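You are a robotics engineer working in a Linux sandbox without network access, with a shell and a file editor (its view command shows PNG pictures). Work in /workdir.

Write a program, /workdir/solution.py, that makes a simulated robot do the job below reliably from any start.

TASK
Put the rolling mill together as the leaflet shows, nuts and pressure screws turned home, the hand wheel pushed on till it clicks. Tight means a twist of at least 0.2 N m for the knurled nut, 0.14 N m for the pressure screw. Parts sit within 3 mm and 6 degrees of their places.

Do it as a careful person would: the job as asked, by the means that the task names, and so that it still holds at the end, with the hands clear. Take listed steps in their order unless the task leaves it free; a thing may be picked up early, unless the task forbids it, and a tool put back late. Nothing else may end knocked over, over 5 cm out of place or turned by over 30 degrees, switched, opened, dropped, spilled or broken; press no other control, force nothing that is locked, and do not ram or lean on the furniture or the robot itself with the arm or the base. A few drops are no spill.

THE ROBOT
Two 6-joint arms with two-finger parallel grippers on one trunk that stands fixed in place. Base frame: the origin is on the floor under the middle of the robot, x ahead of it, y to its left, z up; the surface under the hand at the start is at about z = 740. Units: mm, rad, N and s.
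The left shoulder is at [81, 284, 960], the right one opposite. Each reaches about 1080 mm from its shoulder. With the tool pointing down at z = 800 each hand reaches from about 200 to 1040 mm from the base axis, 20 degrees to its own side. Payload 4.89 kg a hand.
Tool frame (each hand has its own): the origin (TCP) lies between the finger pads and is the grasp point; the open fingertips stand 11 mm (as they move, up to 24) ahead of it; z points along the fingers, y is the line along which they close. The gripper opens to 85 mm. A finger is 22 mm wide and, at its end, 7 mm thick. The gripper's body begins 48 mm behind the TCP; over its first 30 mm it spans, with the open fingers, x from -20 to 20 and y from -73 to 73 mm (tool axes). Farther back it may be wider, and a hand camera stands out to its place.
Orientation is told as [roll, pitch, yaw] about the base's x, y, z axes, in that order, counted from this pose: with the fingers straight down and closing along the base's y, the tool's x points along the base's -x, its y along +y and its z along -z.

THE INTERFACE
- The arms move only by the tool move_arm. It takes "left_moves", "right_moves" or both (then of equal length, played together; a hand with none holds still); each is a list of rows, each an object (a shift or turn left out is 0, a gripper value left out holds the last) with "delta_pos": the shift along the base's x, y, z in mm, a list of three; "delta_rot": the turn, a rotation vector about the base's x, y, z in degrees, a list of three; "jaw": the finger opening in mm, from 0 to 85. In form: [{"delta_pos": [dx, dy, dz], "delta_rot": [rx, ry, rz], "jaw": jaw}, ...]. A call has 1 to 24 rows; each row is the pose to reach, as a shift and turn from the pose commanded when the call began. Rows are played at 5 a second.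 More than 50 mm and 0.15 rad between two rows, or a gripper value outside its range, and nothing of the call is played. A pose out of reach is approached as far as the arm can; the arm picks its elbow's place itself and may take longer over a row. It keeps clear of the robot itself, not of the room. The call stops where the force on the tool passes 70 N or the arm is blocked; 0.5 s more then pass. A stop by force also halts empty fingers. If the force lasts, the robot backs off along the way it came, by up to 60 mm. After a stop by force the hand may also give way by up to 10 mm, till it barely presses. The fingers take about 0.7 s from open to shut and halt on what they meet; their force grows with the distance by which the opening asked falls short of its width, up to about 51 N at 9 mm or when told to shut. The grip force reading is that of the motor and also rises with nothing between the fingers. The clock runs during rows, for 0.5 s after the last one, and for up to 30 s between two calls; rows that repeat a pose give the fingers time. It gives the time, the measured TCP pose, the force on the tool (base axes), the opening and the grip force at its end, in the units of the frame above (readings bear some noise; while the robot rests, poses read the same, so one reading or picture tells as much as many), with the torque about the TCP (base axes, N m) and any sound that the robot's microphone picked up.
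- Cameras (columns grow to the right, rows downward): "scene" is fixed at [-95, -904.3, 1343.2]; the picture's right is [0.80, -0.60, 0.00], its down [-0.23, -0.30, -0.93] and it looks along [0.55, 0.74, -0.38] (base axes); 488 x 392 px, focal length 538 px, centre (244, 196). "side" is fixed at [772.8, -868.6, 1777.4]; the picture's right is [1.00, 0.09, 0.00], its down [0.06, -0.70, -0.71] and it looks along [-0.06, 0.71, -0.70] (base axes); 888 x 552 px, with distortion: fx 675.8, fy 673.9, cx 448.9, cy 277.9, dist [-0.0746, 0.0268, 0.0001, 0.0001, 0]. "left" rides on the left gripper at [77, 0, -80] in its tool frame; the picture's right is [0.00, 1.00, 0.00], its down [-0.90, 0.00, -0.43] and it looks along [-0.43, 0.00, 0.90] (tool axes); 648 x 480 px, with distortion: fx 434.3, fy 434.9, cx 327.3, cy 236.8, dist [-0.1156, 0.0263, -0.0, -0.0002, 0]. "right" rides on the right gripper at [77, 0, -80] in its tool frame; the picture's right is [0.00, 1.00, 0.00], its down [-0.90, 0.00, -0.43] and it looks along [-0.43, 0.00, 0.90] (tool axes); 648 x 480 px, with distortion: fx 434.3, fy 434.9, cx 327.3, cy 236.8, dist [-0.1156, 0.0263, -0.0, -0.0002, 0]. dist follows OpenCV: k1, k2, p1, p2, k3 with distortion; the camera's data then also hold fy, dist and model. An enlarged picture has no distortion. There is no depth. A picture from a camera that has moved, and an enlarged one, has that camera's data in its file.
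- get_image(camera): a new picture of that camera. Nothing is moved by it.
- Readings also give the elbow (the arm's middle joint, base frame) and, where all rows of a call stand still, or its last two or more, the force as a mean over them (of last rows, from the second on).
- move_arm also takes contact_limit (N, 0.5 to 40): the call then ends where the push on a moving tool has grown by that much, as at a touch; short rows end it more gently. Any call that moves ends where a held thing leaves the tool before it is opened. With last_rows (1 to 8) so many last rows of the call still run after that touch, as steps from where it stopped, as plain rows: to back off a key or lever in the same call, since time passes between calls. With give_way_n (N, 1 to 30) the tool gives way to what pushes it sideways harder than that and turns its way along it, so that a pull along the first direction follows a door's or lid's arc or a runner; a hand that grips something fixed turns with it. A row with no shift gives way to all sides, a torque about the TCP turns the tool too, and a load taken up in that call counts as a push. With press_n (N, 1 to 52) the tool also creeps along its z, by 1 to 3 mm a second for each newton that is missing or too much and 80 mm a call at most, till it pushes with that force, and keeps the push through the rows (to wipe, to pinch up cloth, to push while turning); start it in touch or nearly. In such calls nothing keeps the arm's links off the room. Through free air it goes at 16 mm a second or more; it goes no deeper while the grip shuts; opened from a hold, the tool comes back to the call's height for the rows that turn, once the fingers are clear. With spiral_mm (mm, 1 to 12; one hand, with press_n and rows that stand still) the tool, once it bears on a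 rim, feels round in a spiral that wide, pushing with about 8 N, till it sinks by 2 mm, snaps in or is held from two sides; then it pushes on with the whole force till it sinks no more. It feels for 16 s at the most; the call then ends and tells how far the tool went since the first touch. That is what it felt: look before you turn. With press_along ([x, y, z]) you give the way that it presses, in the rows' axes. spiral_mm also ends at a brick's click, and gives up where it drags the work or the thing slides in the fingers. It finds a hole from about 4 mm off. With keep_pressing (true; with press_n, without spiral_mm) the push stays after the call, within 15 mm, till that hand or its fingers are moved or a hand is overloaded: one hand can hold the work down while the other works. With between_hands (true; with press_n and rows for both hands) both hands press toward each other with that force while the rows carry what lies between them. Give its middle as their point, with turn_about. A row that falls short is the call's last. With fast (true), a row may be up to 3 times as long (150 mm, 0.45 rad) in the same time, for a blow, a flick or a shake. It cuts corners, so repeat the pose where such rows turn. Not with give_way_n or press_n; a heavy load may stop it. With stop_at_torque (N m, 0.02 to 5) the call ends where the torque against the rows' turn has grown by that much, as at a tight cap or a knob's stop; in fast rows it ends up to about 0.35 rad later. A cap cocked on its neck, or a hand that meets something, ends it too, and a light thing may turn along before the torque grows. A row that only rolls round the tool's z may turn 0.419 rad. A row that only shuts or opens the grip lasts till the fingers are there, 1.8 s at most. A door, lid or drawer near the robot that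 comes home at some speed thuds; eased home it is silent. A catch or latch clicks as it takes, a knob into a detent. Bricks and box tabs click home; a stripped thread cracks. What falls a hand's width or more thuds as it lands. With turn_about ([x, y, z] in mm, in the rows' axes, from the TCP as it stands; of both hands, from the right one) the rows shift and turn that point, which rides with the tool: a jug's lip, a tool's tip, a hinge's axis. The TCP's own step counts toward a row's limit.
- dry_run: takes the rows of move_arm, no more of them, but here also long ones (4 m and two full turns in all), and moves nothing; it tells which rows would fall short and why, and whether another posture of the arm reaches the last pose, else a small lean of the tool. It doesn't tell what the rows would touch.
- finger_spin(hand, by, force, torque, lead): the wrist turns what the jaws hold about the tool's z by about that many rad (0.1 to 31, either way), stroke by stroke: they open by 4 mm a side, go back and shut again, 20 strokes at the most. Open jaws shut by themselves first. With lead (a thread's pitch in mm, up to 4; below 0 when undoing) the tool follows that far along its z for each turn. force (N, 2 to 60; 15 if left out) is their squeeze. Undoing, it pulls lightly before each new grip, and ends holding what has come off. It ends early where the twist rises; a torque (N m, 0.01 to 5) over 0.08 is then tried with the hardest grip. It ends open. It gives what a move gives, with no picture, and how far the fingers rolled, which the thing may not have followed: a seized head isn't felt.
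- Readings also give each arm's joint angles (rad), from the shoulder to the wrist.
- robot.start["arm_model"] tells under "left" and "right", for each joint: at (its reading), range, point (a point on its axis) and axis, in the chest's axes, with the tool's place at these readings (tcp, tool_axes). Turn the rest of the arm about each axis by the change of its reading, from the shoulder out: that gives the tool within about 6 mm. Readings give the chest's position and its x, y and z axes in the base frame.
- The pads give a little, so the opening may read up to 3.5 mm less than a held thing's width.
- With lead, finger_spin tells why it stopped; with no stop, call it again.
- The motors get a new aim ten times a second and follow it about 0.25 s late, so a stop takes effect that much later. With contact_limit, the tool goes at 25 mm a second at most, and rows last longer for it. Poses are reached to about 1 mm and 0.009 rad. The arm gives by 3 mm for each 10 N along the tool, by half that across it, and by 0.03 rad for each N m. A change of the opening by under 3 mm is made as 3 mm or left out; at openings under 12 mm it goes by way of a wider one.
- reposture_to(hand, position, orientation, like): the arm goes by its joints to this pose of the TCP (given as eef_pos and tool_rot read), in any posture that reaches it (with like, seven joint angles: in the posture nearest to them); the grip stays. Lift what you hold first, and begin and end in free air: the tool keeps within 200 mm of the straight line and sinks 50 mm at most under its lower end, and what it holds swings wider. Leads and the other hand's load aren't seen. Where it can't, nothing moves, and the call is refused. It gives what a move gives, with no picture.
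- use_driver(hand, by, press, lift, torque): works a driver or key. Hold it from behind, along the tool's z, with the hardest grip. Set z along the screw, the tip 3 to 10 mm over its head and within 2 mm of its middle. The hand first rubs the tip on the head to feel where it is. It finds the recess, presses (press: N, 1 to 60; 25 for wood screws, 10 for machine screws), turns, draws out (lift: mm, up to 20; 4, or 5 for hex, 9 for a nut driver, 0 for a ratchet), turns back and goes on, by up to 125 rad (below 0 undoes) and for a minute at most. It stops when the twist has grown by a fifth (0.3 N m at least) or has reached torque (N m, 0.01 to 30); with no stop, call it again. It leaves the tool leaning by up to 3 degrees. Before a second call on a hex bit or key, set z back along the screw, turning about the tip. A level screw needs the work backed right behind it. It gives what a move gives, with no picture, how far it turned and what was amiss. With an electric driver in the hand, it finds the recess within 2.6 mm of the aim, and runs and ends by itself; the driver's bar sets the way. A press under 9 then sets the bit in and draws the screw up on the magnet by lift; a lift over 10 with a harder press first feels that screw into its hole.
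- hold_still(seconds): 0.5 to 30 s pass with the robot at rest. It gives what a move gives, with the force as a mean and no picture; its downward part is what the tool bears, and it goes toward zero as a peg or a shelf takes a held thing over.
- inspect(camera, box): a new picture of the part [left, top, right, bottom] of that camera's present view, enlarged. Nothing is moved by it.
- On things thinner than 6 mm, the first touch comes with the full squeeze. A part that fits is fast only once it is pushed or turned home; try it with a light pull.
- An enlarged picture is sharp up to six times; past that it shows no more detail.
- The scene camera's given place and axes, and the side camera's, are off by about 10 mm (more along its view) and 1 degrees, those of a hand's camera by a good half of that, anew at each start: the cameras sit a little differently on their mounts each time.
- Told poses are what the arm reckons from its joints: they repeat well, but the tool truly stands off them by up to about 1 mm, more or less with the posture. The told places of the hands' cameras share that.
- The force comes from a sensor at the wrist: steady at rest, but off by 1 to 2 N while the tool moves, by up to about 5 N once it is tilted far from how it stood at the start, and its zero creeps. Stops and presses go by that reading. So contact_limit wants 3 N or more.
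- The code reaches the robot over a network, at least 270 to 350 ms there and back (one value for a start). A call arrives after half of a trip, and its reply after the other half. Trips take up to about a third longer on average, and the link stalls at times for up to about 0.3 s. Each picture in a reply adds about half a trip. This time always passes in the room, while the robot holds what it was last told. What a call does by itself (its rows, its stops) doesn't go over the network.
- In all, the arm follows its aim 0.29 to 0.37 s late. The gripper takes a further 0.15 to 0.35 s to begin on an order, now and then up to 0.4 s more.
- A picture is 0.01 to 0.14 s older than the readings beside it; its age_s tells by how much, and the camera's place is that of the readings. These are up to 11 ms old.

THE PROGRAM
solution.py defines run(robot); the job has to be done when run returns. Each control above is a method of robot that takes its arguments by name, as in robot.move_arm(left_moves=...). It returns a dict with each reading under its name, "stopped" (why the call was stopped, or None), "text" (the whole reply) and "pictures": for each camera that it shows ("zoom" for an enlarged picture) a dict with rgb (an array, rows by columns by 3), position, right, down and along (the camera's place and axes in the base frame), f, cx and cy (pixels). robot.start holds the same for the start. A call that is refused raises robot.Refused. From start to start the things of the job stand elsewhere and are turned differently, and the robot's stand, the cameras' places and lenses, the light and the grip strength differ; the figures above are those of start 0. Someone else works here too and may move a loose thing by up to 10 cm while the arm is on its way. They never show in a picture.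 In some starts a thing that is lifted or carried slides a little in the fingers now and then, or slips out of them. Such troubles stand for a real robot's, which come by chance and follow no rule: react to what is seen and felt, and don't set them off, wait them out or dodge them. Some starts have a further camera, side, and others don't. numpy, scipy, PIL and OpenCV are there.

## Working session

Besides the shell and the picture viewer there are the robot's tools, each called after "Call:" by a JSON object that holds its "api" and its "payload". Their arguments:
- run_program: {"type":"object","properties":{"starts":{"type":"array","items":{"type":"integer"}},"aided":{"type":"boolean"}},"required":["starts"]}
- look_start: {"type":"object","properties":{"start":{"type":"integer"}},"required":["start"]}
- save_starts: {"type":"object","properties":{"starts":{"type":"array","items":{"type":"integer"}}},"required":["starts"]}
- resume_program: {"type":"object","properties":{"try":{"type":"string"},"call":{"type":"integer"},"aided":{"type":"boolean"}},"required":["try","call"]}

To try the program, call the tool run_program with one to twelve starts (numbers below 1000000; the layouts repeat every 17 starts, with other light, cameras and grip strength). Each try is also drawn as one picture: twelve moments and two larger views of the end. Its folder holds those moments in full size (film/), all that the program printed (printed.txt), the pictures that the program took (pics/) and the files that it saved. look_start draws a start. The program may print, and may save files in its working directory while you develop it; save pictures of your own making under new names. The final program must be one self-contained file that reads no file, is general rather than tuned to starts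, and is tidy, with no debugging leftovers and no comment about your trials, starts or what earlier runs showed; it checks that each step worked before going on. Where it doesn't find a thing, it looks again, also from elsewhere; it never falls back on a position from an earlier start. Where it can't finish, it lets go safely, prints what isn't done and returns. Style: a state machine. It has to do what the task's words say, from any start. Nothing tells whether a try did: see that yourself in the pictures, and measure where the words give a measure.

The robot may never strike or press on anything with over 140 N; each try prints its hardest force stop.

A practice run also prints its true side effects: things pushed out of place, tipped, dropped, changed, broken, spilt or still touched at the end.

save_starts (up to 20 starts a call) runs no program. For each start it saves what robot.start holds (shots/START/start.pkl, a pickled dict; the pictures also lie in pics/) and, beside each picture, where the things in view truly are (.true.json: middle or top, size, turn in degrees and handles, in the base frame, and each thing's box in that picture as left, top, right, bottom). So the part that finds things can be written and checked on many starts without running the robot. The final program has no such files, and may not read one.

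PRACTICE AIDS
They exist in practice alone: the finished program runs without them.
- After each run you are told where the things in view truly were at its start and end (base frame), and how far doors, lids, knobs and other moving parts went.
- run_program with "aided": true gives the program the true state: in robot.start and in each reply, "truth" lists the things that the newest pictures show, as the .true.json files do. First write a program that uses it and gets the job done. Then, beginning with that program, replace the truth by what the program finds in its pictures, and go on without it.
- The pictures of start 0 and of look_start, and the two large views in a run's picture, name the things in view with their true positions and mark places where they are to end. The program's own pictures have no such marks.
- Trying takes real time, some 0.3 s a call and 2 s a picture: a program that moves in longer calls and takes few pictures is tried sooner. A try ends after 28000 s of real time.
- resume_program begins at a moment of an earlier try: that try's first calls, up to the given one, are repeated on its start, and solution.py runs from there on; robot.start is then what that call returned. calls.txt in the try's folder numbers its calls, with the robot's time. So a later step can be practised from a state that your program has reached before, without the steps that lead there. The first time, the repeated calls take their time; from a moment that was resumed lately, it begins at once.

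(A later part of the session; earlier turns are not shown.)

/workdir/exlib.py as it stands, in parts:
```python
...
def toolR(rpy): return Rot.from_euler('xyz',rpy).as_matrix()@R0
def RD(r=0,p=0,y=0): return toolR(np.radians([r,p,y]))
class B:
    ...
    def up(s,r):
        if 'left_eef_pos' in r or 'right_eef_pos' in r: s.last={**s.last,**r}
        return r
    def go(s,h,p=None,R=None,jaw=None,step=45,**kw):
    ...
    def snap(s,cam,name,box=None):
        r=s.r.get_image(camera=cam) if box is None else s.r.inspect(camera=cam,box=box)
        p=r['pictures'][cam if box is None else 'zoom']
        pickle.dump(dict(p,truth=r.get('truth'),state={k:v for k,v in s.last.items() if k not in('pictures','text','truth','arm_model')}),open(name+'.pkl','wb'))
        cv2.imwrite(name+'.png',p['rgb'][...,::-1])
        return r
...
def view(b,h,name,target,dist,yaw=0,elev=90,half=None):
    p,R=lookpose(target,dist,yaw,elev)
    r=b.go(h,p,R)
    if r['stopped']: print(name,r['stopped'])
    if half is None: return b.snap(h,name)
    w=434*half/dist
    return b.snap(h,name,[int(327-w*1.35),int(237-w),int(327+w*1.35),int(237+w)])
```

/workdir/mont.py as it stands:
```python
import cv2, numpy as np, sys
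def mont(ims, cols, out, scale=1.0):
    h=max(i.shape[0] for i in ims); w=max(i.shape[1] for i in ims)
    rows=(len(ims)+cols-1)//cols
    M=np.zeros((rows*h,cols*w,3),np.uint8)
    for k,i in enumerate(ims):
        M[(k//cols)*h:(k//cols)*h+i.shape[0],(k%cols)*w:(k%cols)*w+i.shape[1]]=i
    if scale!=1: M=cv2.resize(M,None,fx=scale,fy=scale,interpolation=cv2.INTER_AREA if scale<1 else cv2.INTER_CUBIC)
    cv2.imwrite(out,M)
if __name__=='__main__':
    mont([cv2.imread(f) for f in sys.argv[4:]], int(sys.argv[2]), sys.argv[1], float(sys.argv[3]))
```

View /workdir/view/b.png

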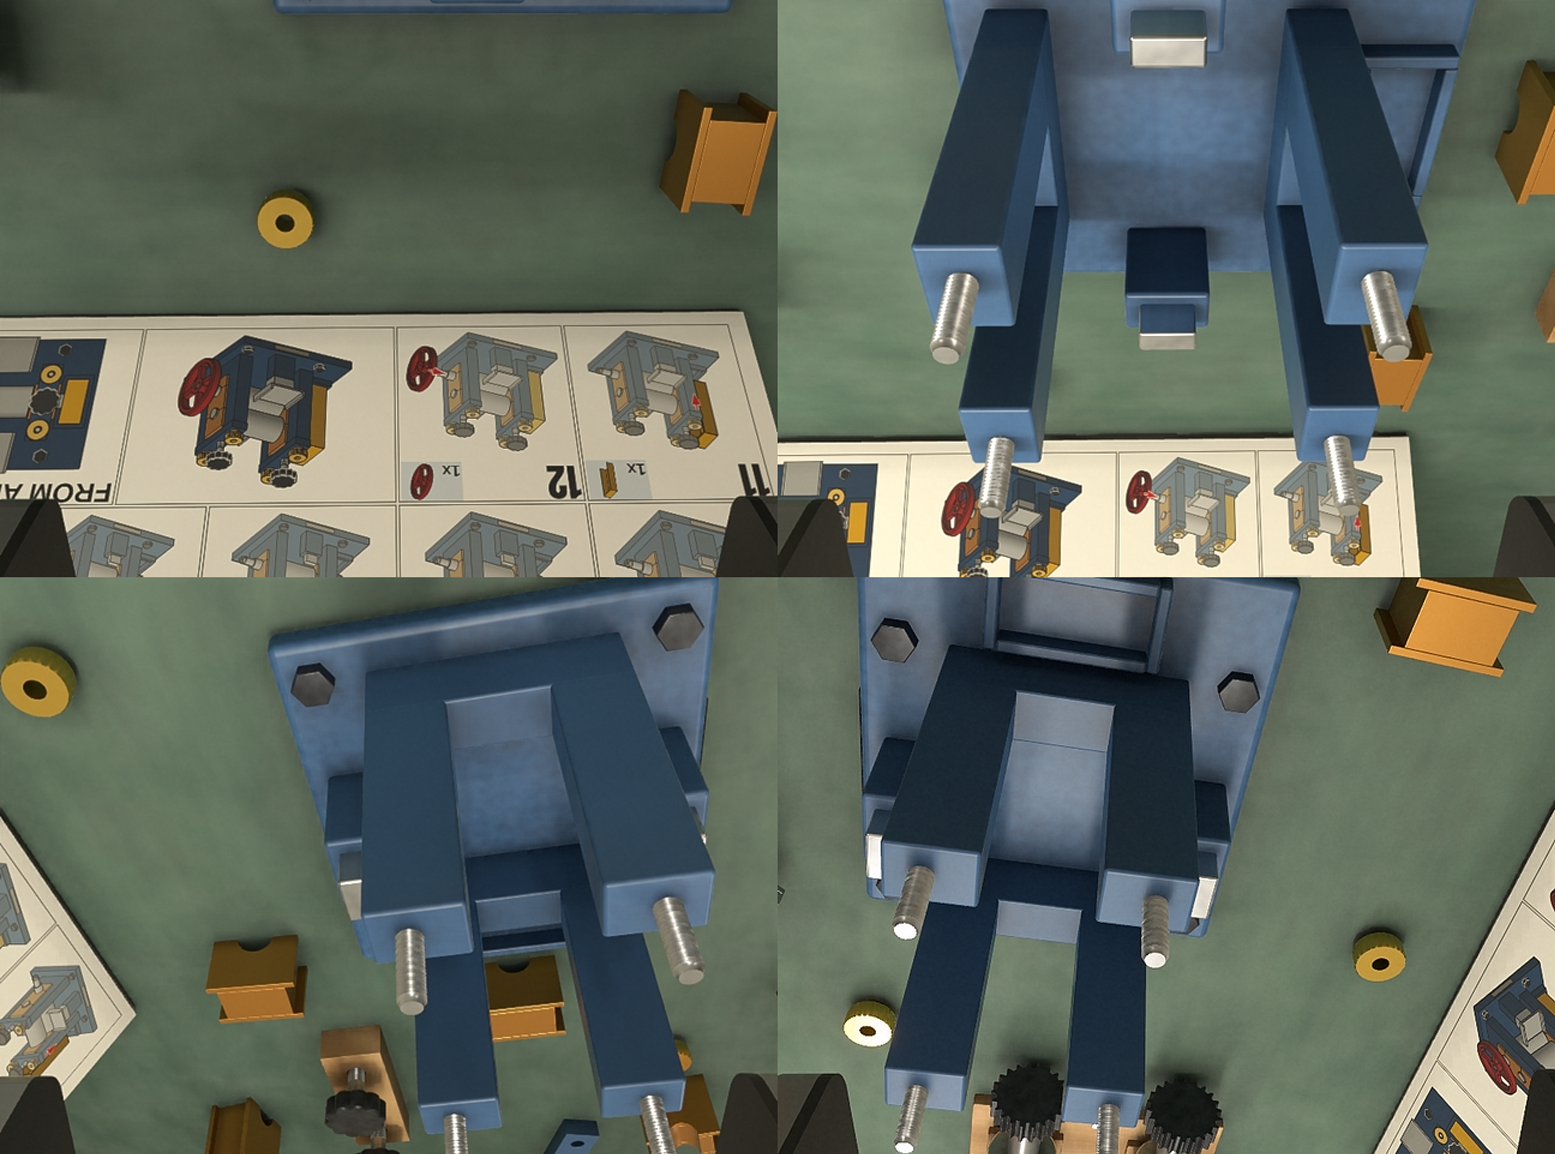

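View /workdir/view/c.png

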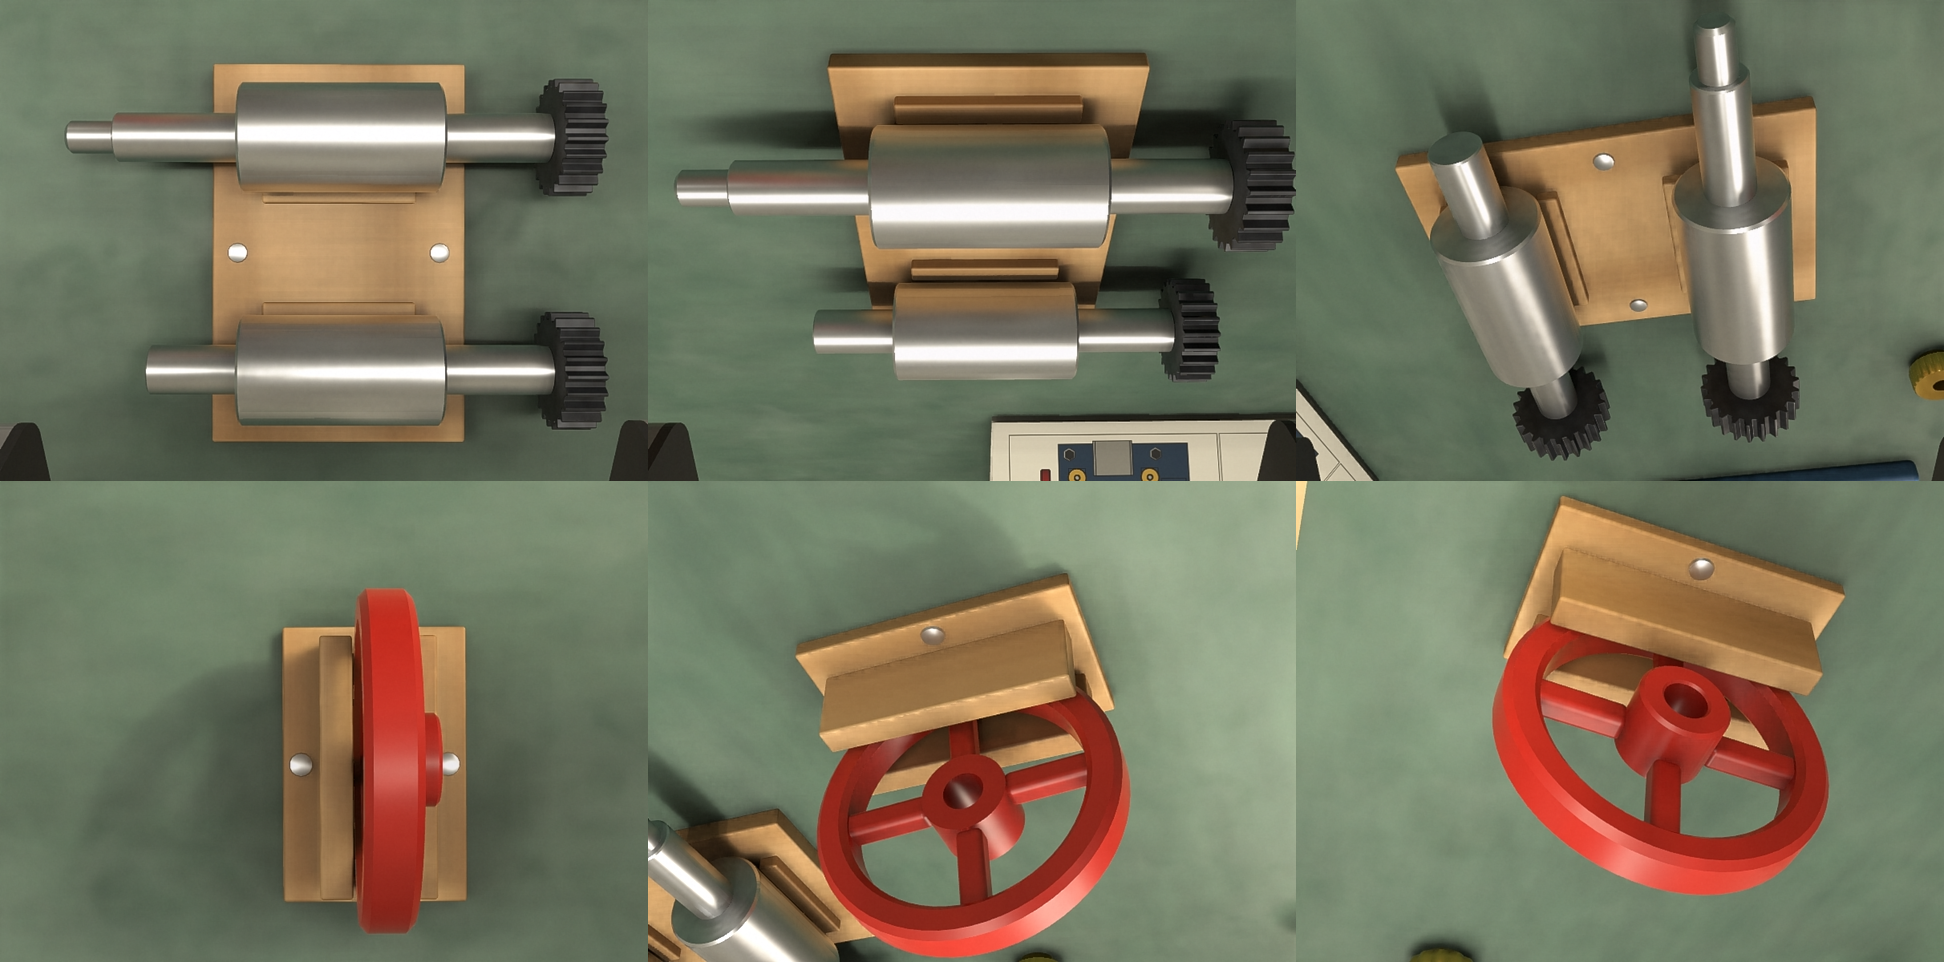

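View /workdir/view/d.png

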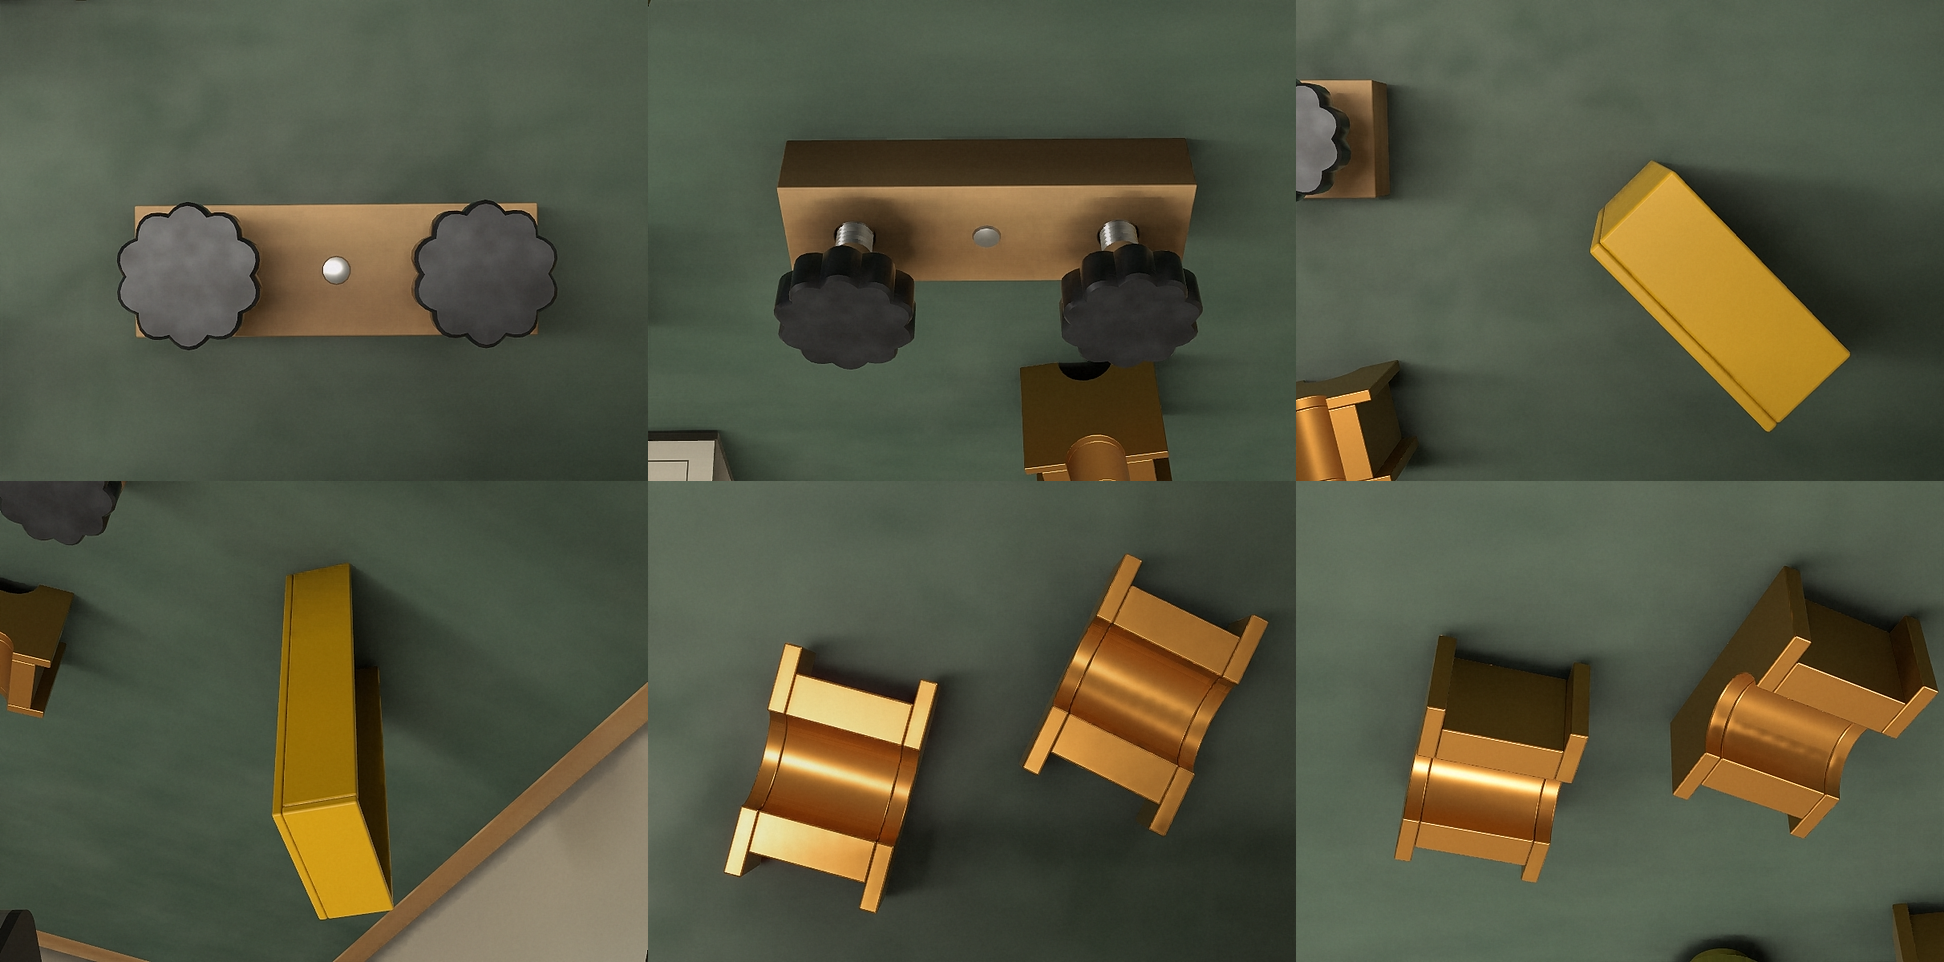

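View /workdir/view/e.png

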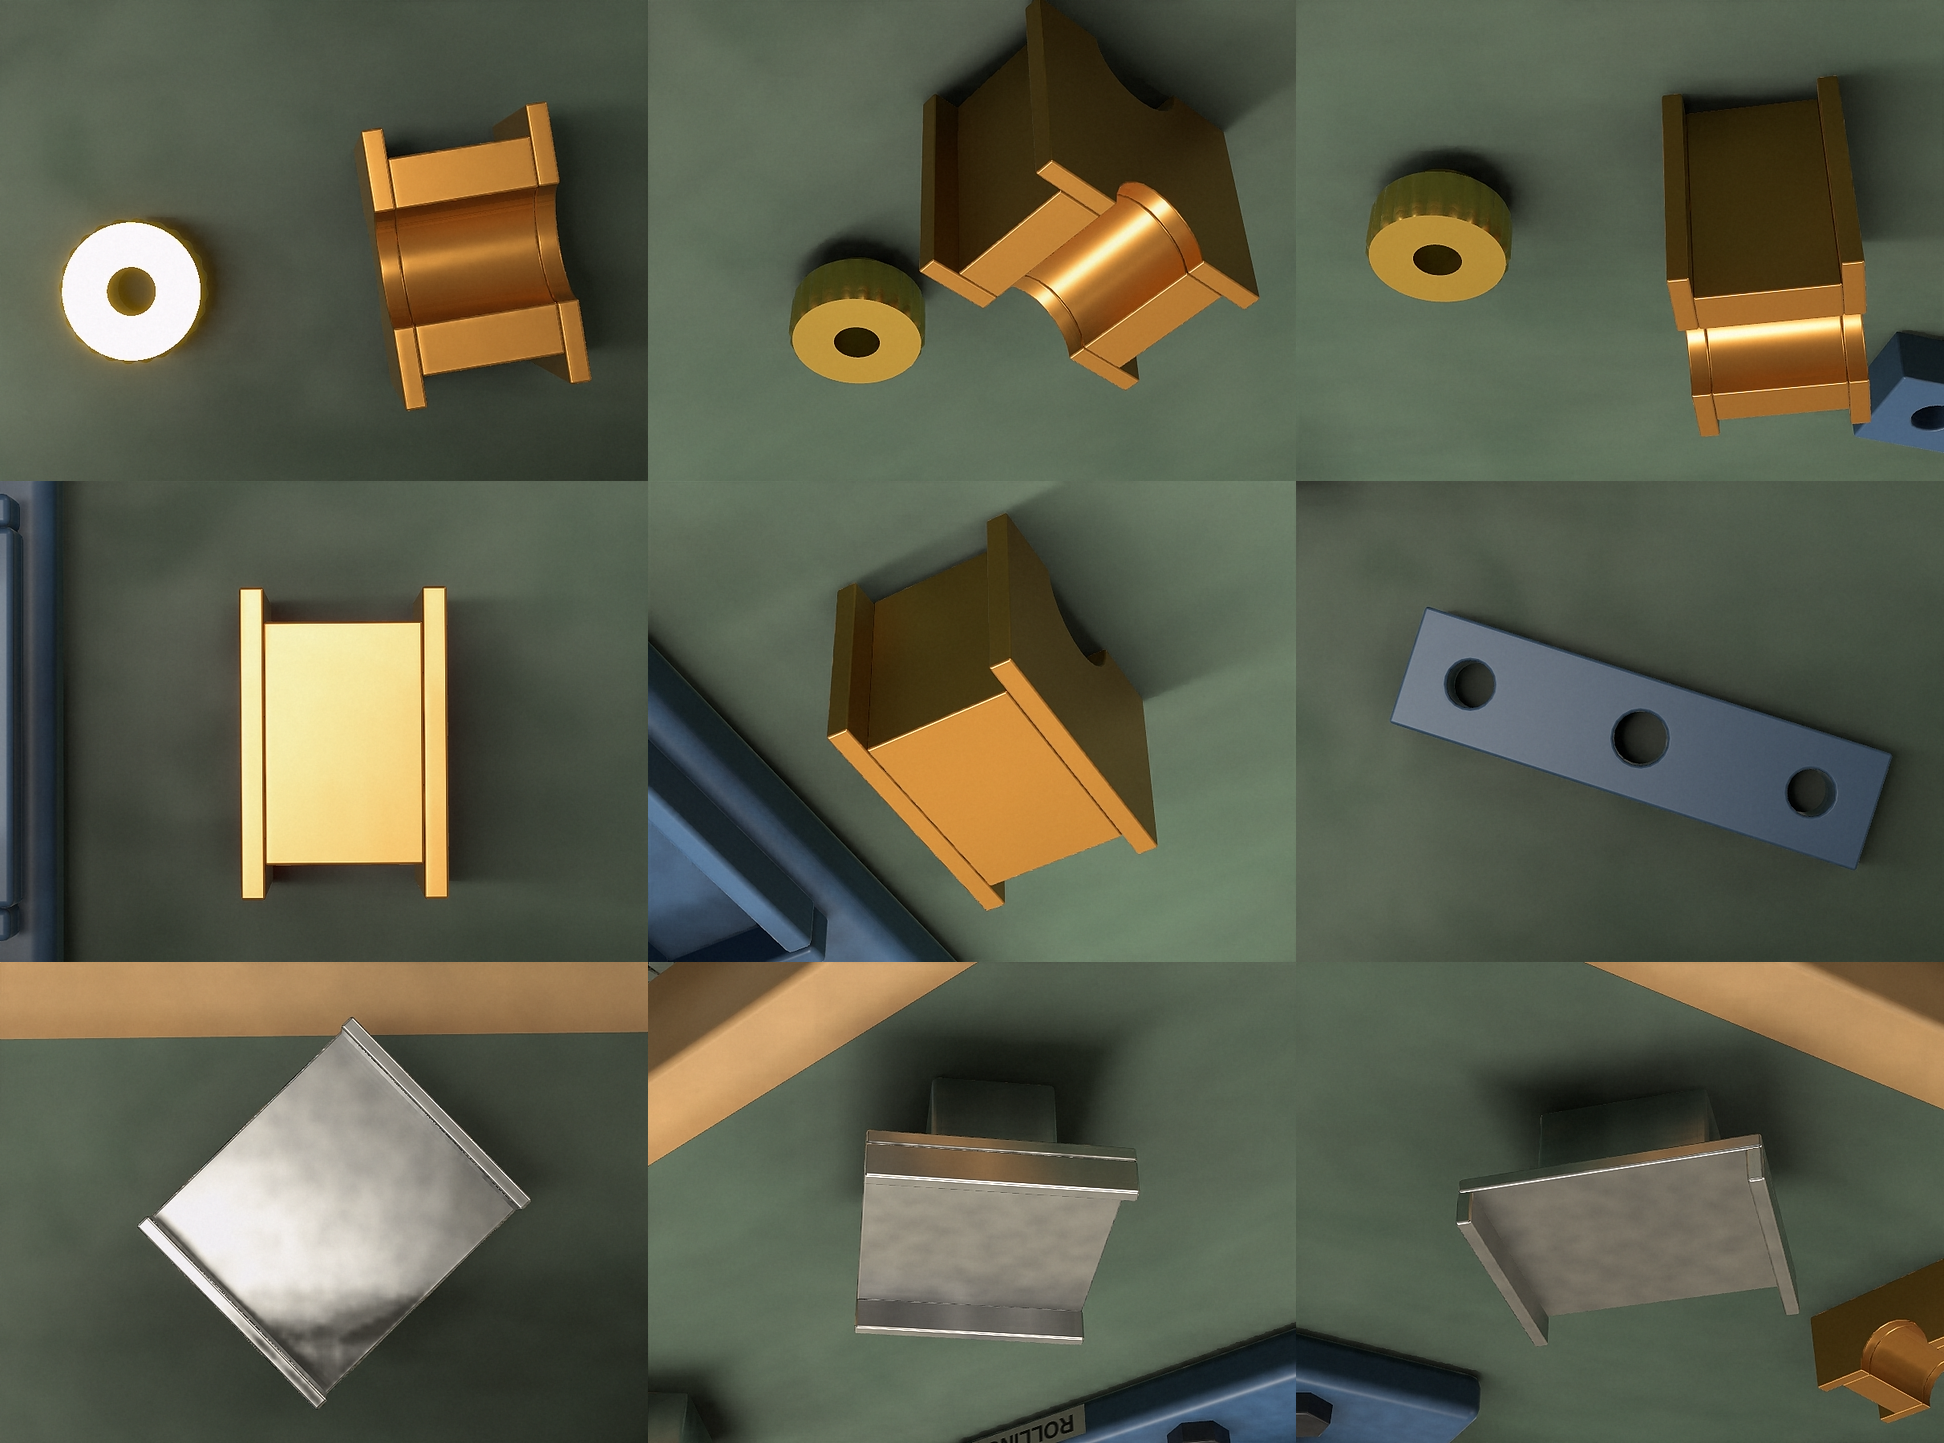

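```bash
cd /workdir; cat > kin0.py <<'EOF'
import numpy as np,pickle,glob
from exlib import *
def ik(side,p,R):
    s=1 if side=='left' else -1
    B=np.array([60,420*s,960.]); z=R[:,2]; W=p-242*z-B
    r=np.hypot(W[0],W[1]); phi=np.arctan2(W[1],W[0])+s*np.arcsin(134/r)
    u=np.array([np.cos(phi),np.sin(phi),0]); v=np.array([-u[1],u[0],0])
    a=np.cross(z,v); a/=np.linalg.norm(a)
    P=W-100*a; x,h=P@u,P[2]; D=np.hypot(x,h)
    if D>816.9: return None,D
    q4=np.arccos((D*D-425**2-392**2)/(2*425*392))
    q2=np.arctan2(x,h)-np.arctan2(392*np.sin(q4),425+392*np.cos(q4))
    q5=q2+q4+np.arctan2(a[2],a@u)
    q6=np.arccos(-s*z@v)
    n=np.cross(z,a)
    q7=s*np.arctan2(-R[:,0]@n,-R[:,0]@a)
    return np.array([-s*phi,q2,0,q4,q5,q6,q7]),D
if __name__=='__main__':
  for f in sorted(glob.glob('runs/004_start0/*.pkl')):
    d=pickle.load(open(f,'rb')); st=d['state']
    h='left' if np.linalg.norm(d['position']-st['left_eef_pos'])<130 else 'right'
    q,D=ik(h,np.array(st[h+'_eef_pos']),toolR(st[h+'_tool_rot']))
    print(f[16:],h,st[h+'_eef_pos'],st[h+'_tool_rot'],round(D),None if q is None else np.round(q-st[h+'_joint angles'],3))
EOF
python3 kin0.py
```

```text
a1.pkl right [831.0, -4.7, 1041.1] [0.0, -0.38, -0.002] 744 [-0.    -0.001  0.     0.001  0.001  0.    -0.712]
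arch_a.pkl left [630.4, 243.9, 894.3] [0.002, -0.342, -0.521] 426 [-0.001 -0.     0.     0.001  0.001 -0.001  0.981]
arch_top.pkl left [739.7, 203.8, 914.5] [-0.003, 0.45, 0.003] 745 [ 0.001 -0.     0.    -0.001  0.     0.002 -0.189]
br_top.pkl left [719.5, 420.5, 875.5] [-0.007, 0.443, -0.005] 684 [-0.001 -0.     0.     0.001  0.001  0.     0.334]
dbl_a.pkl left [562.9, 366.0, 873.4] [0.009, -0.34, -0.704] 343 [ 0.000e+00  1.000e-03  0.000e+00 -1.000e-03  1.000e-03  0.000e+00
  1.953e+00]
dbl_b.pkl left [538.2, 325.4, 866.4] [-0.005, -0.428, 0.003] 287 [-0.     0.001  0.    -0.001  0.     0.     0.19 ]
dbl_top.pkl left [645.9, 324.6, 885.2] [0.009, 0.442, 0.005] 621 [0.    0.    0.    0.    0.    0.001 0.089]
f_front.pkl right [615.4, 49.7, 983.6] [0.003, -0.34, 0.0] 601 [-1.0e-03  0.0e+00  0.0e+00 -1.0e-03 -1.0e-03  0.0e+00 -1.1e+00]
f_left.pkl left [723.5, 196.7, 1032.5] [0.005, -0.25, -1.394] 635 [-0.000e+00  0.000e+00  0.000e+00 -2.000e-03 -1.000e-03  0.000e+00
  2.679e+00]
f_right.pkl right [726.8, -82.0, 984.8] [0.004, -0.338, 1.396] 638 [ 0.000e+00 -0.000e+00  0.000e+00 -2.000e-03 -1.000e-03  1.000e-03
  2.384e+00]
f_right2.pkl right [644.2, -55.6, 970.7] [-0.002, -0.433, 0.785] 519 [-0.     0.     0.    -0.001 -0.001 -0.002  0.909]
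f_top.pkl right [809.8, 19.4, 1032.0] [-0.002, -0.019, 0.0] 817 None
feed_a.pkl left [443.5, 194.0, 861.1] [-0.005, -0.517, -0.693] 220 [ 1.000e-03 -0.000e+00  0.000e+00  1.000e-03  1.000e-03  1.000e-03
  1.158e+00]
feed_b.pkl left [434.6, 100.0, 860.8] [0.0, -0.515, 0.52] 360 [ 1.000e-03  0.000e+00  0.000e+00 -0.000e+00 -2.000e-03 -1.000e-03
 -2.253e+00]
feed_top.pkl left [541.8, 141.0, 883.7] [0.007, 0.447, -0.004] 576 [-0.002  0.001  0.     0.     0.    -0.    -0.428]
g_a.pkl left [743.3, 384.8, 963.1] [-0.007, -0.338, 0.532] 546 [ 0.    -0.     0.     0.    -0.001  0.001 -0.824]
g_b.pkl left [734.9, 428.2, 962.1] [0.002, -0.342, -0.033] 523 [0.001 0.    0.    0.001 0.001 0.001 0.527]
g_top.pkl left [854.8, 422.2, 965.2] [0.007, 0.344, 0.0] 816 [-0.    -0.003  0.     0.005  0.003  0.002  0.29 ]
rol_front.pkl right [639.0, -239.7, 898.1] [0.003, -0.429, -0.002] 419 [ 0.     0.001  0.     0.    -0.001  0.001 -0.174]
rol_side.pkl right [730.6, -351.4, 923.0] [-0.002, -0.337, 1.4] 576 [ 1.000e-03 -1.000e-03  0.000e+00  0.000e+00  2.000e-03  0.000e+00
  3.246e+00]
rol_top.pkl right [784.6, -239.8, 935.8] [0.0, 0.448, 0.003] 785 [-0.    -0.002  0.     0.004  0.002 -0.    -0.095]
sad_a.pkl left [461.0, 268.2, 862.5] [-0.009, -0.337, 0.0] 253 [-0.001  0.     0.    -0.    -0.    -0.002 -0.09 ]
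sad_top.pkl left [558.6, 267.9, 875.1] [0.0, 0.443, -0.003] 546 [-0.001  0.001  0.    -0.    -0.     0.    -0.049]
scr_front.pkl left [717.4, 289.7, 905.3] [-0.002, -0.335, -0.002] 503 [-0.001  0.     0.    -0.     0.002 -0.001  0.016]
scr_top.pkl left [833.7, 291.1, 924.2] [-0.005, 0.435, -0.002] 816 [ 0.     0.003  0.    -0.003 -0.001  0.001  0.017]
wh_a.pkl right [532.3, -454.2, 919.6] [-0.009, -0.431, 1.23] 385 [ 0.000e+00 -0.000e+00  0.000e+00  1.000e-03  2.000e-03  1.000e-03
  3.671e+00]
wh_b.pkl right [535.7, -257.0, 928.6] [-0.002, -0.342, -1.215] 435 [ 1.000e-03  0.000e+00  0.000e+00 -1.000e-03 -1.000e-03  1.000e-03
 -2.862e+00]
wh_top.pkl right [605.7, -350.0, 954.4] [-0.005, 0.447, -0.007] 607 [-0.     0.001  0.    -0.     0.001 -0.001  0.164]
z0.pkl right [831.0, -4.7, 1041.1] [0.0, -0.38, -0.002] 744 [-0.    -0.001  0.     0.001  0.001  0.    -0.712]
z1.pkl right [831.0, -4.7, 1041.1] [0.0, -0.38, -0.002] 744 [-0.    -0.001  0.     0.001  0.001  0.    -0.712]
z2.pkl right [831.0, -4.7, 1041.1] [0.0, -0.38, -0.002] 744 [-0.    -0.001  0.     0.001  0.001  0.    -0.712]
z3.pkl right [831.0, -4.7, 1041.1] [0.0, -0.38, -0.002] 744 [-0.    -0.001  0.     0.001  0.001  0.    -0.712]
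```

```bash
cd /workdir; sed -i 's/q7=s\*np/q7=-s*np/' kin0.py; cat exlib.py > solution.py; cat >> solution.py <<'EOF'
def run(robot):
    b=B(robot)
    F=[730,50,815]
    def frames(h,lst):
        for i,(yaw,el,dist) in enumerate(lst):
            view(b,h,f'F{h[0]}{i}',F,dist,yaw,el,125)
    def fingers(h):
        for w in (85,50,25,0):
            b.go(h,jaw=w); b.up(robot.hold_still(seconds=1))
            b.snap(h,f'G{h[0]}{w}')
            b.snap(h,f'Gz{h[0]}{w}',[327-150,255,327+150,479])
        b.go(h,jaw=85)
    b.go('left',[442,440,1100],RD())
    b.go('right',[600,-450,900],RD()); fingers('right')
    b.go('right',[600,-300,1080],RD())
    frames('right',[(0,65,330),(0,45,330),(40,55,300),(80,65,300),(80,45,330),(-30,50,330)])
    # gripper seen by the other camera
    b.go('right',[520,-60,1000],RD(0,0,0),jaw=30)
    view(b,'left','grip_a',[520,-60,1060],380,-90,12,130)
    b.go('right',[520,-60,1000],RD(0,0,90))
    view(b,'left','grip_b',[520,-60,1060],380,-90,12,130)
    b.go('right',jaw=85); b.up(robot.hold_still(seconds=1)); 
    view(b,'left','grip_c',[520,-60,1060],380,-90,12,130)
    b.go('right',[500,-400,1080],RD(0,0,0))
    b.go('left',[520,250,1100],RD(0,0,-45))
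    frames('left',[(0,65,330),(0,45,330),(-40,55,300),(-80,65,300),(-80,45,330),(-120,60,300),(-90,85,330),(0,80,330)])
    b.go('left',[600,300,1100],RD(0,0,60)); b.snap('left','room0')
    b.go('left',[700,200,1100],RD(0,-20,80)); b.snap('left','room1')
    b.go('left',[550,350,1000],RD(0,-20,70)); b.snap('left','room2')
    b.go('left',[600,400,900],RD(0,0,0)); fingers('left')
EOF
```

```text
(no output)
```

Call:
{"api": "run_program", "payload": {"starts": [0], "aided": true}}

```text
start 0: the program ran to its end; ended at 120 s after 84 calls; force stops 0; side effects: none; picture: runs/005_start0/film.png
truly, at the start (base frame, mm): saddle bearing middle [531.0, 238.0, 750.0], turned -106.0 degrees; saddle bearing middle [516.0, 298.0, 750.0], turned -116.0 degrees; double bearing middle [611.0, 347.0, 760.0], turned -81.0 degrees; double bearing middle [897.0, 327.0, 760.0], turned 12.0 degrees; arch bearing middle [838.0, 159.0, 756.0], turned -93.0 degrees; arch bearing middle [704.0, 203.0, 756.0], turned -90.0 degrees; long roller middle [707.0, -240.0, 768.0], turned 0.0 degrees; short roller middle [793.0, -224.0, 768.0], turned -180.0 degrees; bridge plate middle [685.0, 421.0, 746.0], turned -18.0 degrees; bridge plate middle [516.0, 395.0, 746.0], turned 164.0 degrees; feed table middle [506.0, 141.0, 756.0], turned -46.0 degrees; feed table middle [548.0, -20.0, 756.0], turned 142.0 degrees; gear guard middle [841.0, 441.0, 799.0], turned 134.0 degrees; knurled nut middle [477.0, -107.0, 747.0], turned -65.0 degrees; knurled nut middle [871.0, -28.0, 747.0], turned -56.0 degrees; knurled nut middle [617.0, 289.0, 747.0], turned 4.0 degrees
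truly, at the end (base frame, mm): saddle bearing middle [531.0, 238.0, 750.0], turned -106.0 degrees; saddle bearing middle [516.0, 298.0, 750.0], turned -116.0 degrees; double bearing middle [611.0, 347.0, 760.0], turned -81.0 degrees; double bearing middle [897.0, 327.0, 760.0], turned 12.0 degrees; arch bearing middle [838.0, 159.0, 756.0], turned -93.0 degrees; arch bearing middle [704.0, 203.0, 756.0], turned -90.0 degrees; long roller middle [707.0, -240.0, 768.0], turned 0.0 degrees; short roller middle [793.0, -224.0, 768.0], turned -180.0 degrees; bridge plate middle [685.0, 421.0, 746.0], turned -18.0 degrees; bridge plate middle [516.0, 395.0, 746.0], turned 164.0 degrees; feed table middle [506.0, 141.0, 756.0], turned -46.0 degrees; feed table middle [548.0, -20.0, 756.0], turned 142.0 degrees; gear guard middle [841.0, 441.0, 799.0], turned 134.0 degrees; knurled nut middle [477.0, -107.0, 747.0], turned -65.0 degrees; knurled nut middle [871.0, -28.0, 747.0], turned -56.0 degrees; knurled nut middle [617.0, 289.0, 747.0], turned 4.0 degrees
```

```bash
cd /workdir; d=$(ls -d runs/* | tail -1); python3 mont.py view/a.png 3 1 $d/grip_{a,b,c}.png $d/room{0,1,2}.png; python3 mont.py view/b.png 3 1 $d/Gr{85,25,0}.png $d/Gzr{50,25,0}.png; python3 mont.py view/c.png 3 1 $d/Fl{0,3,4,5,6,7}.png
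```

```text
(no output)
```

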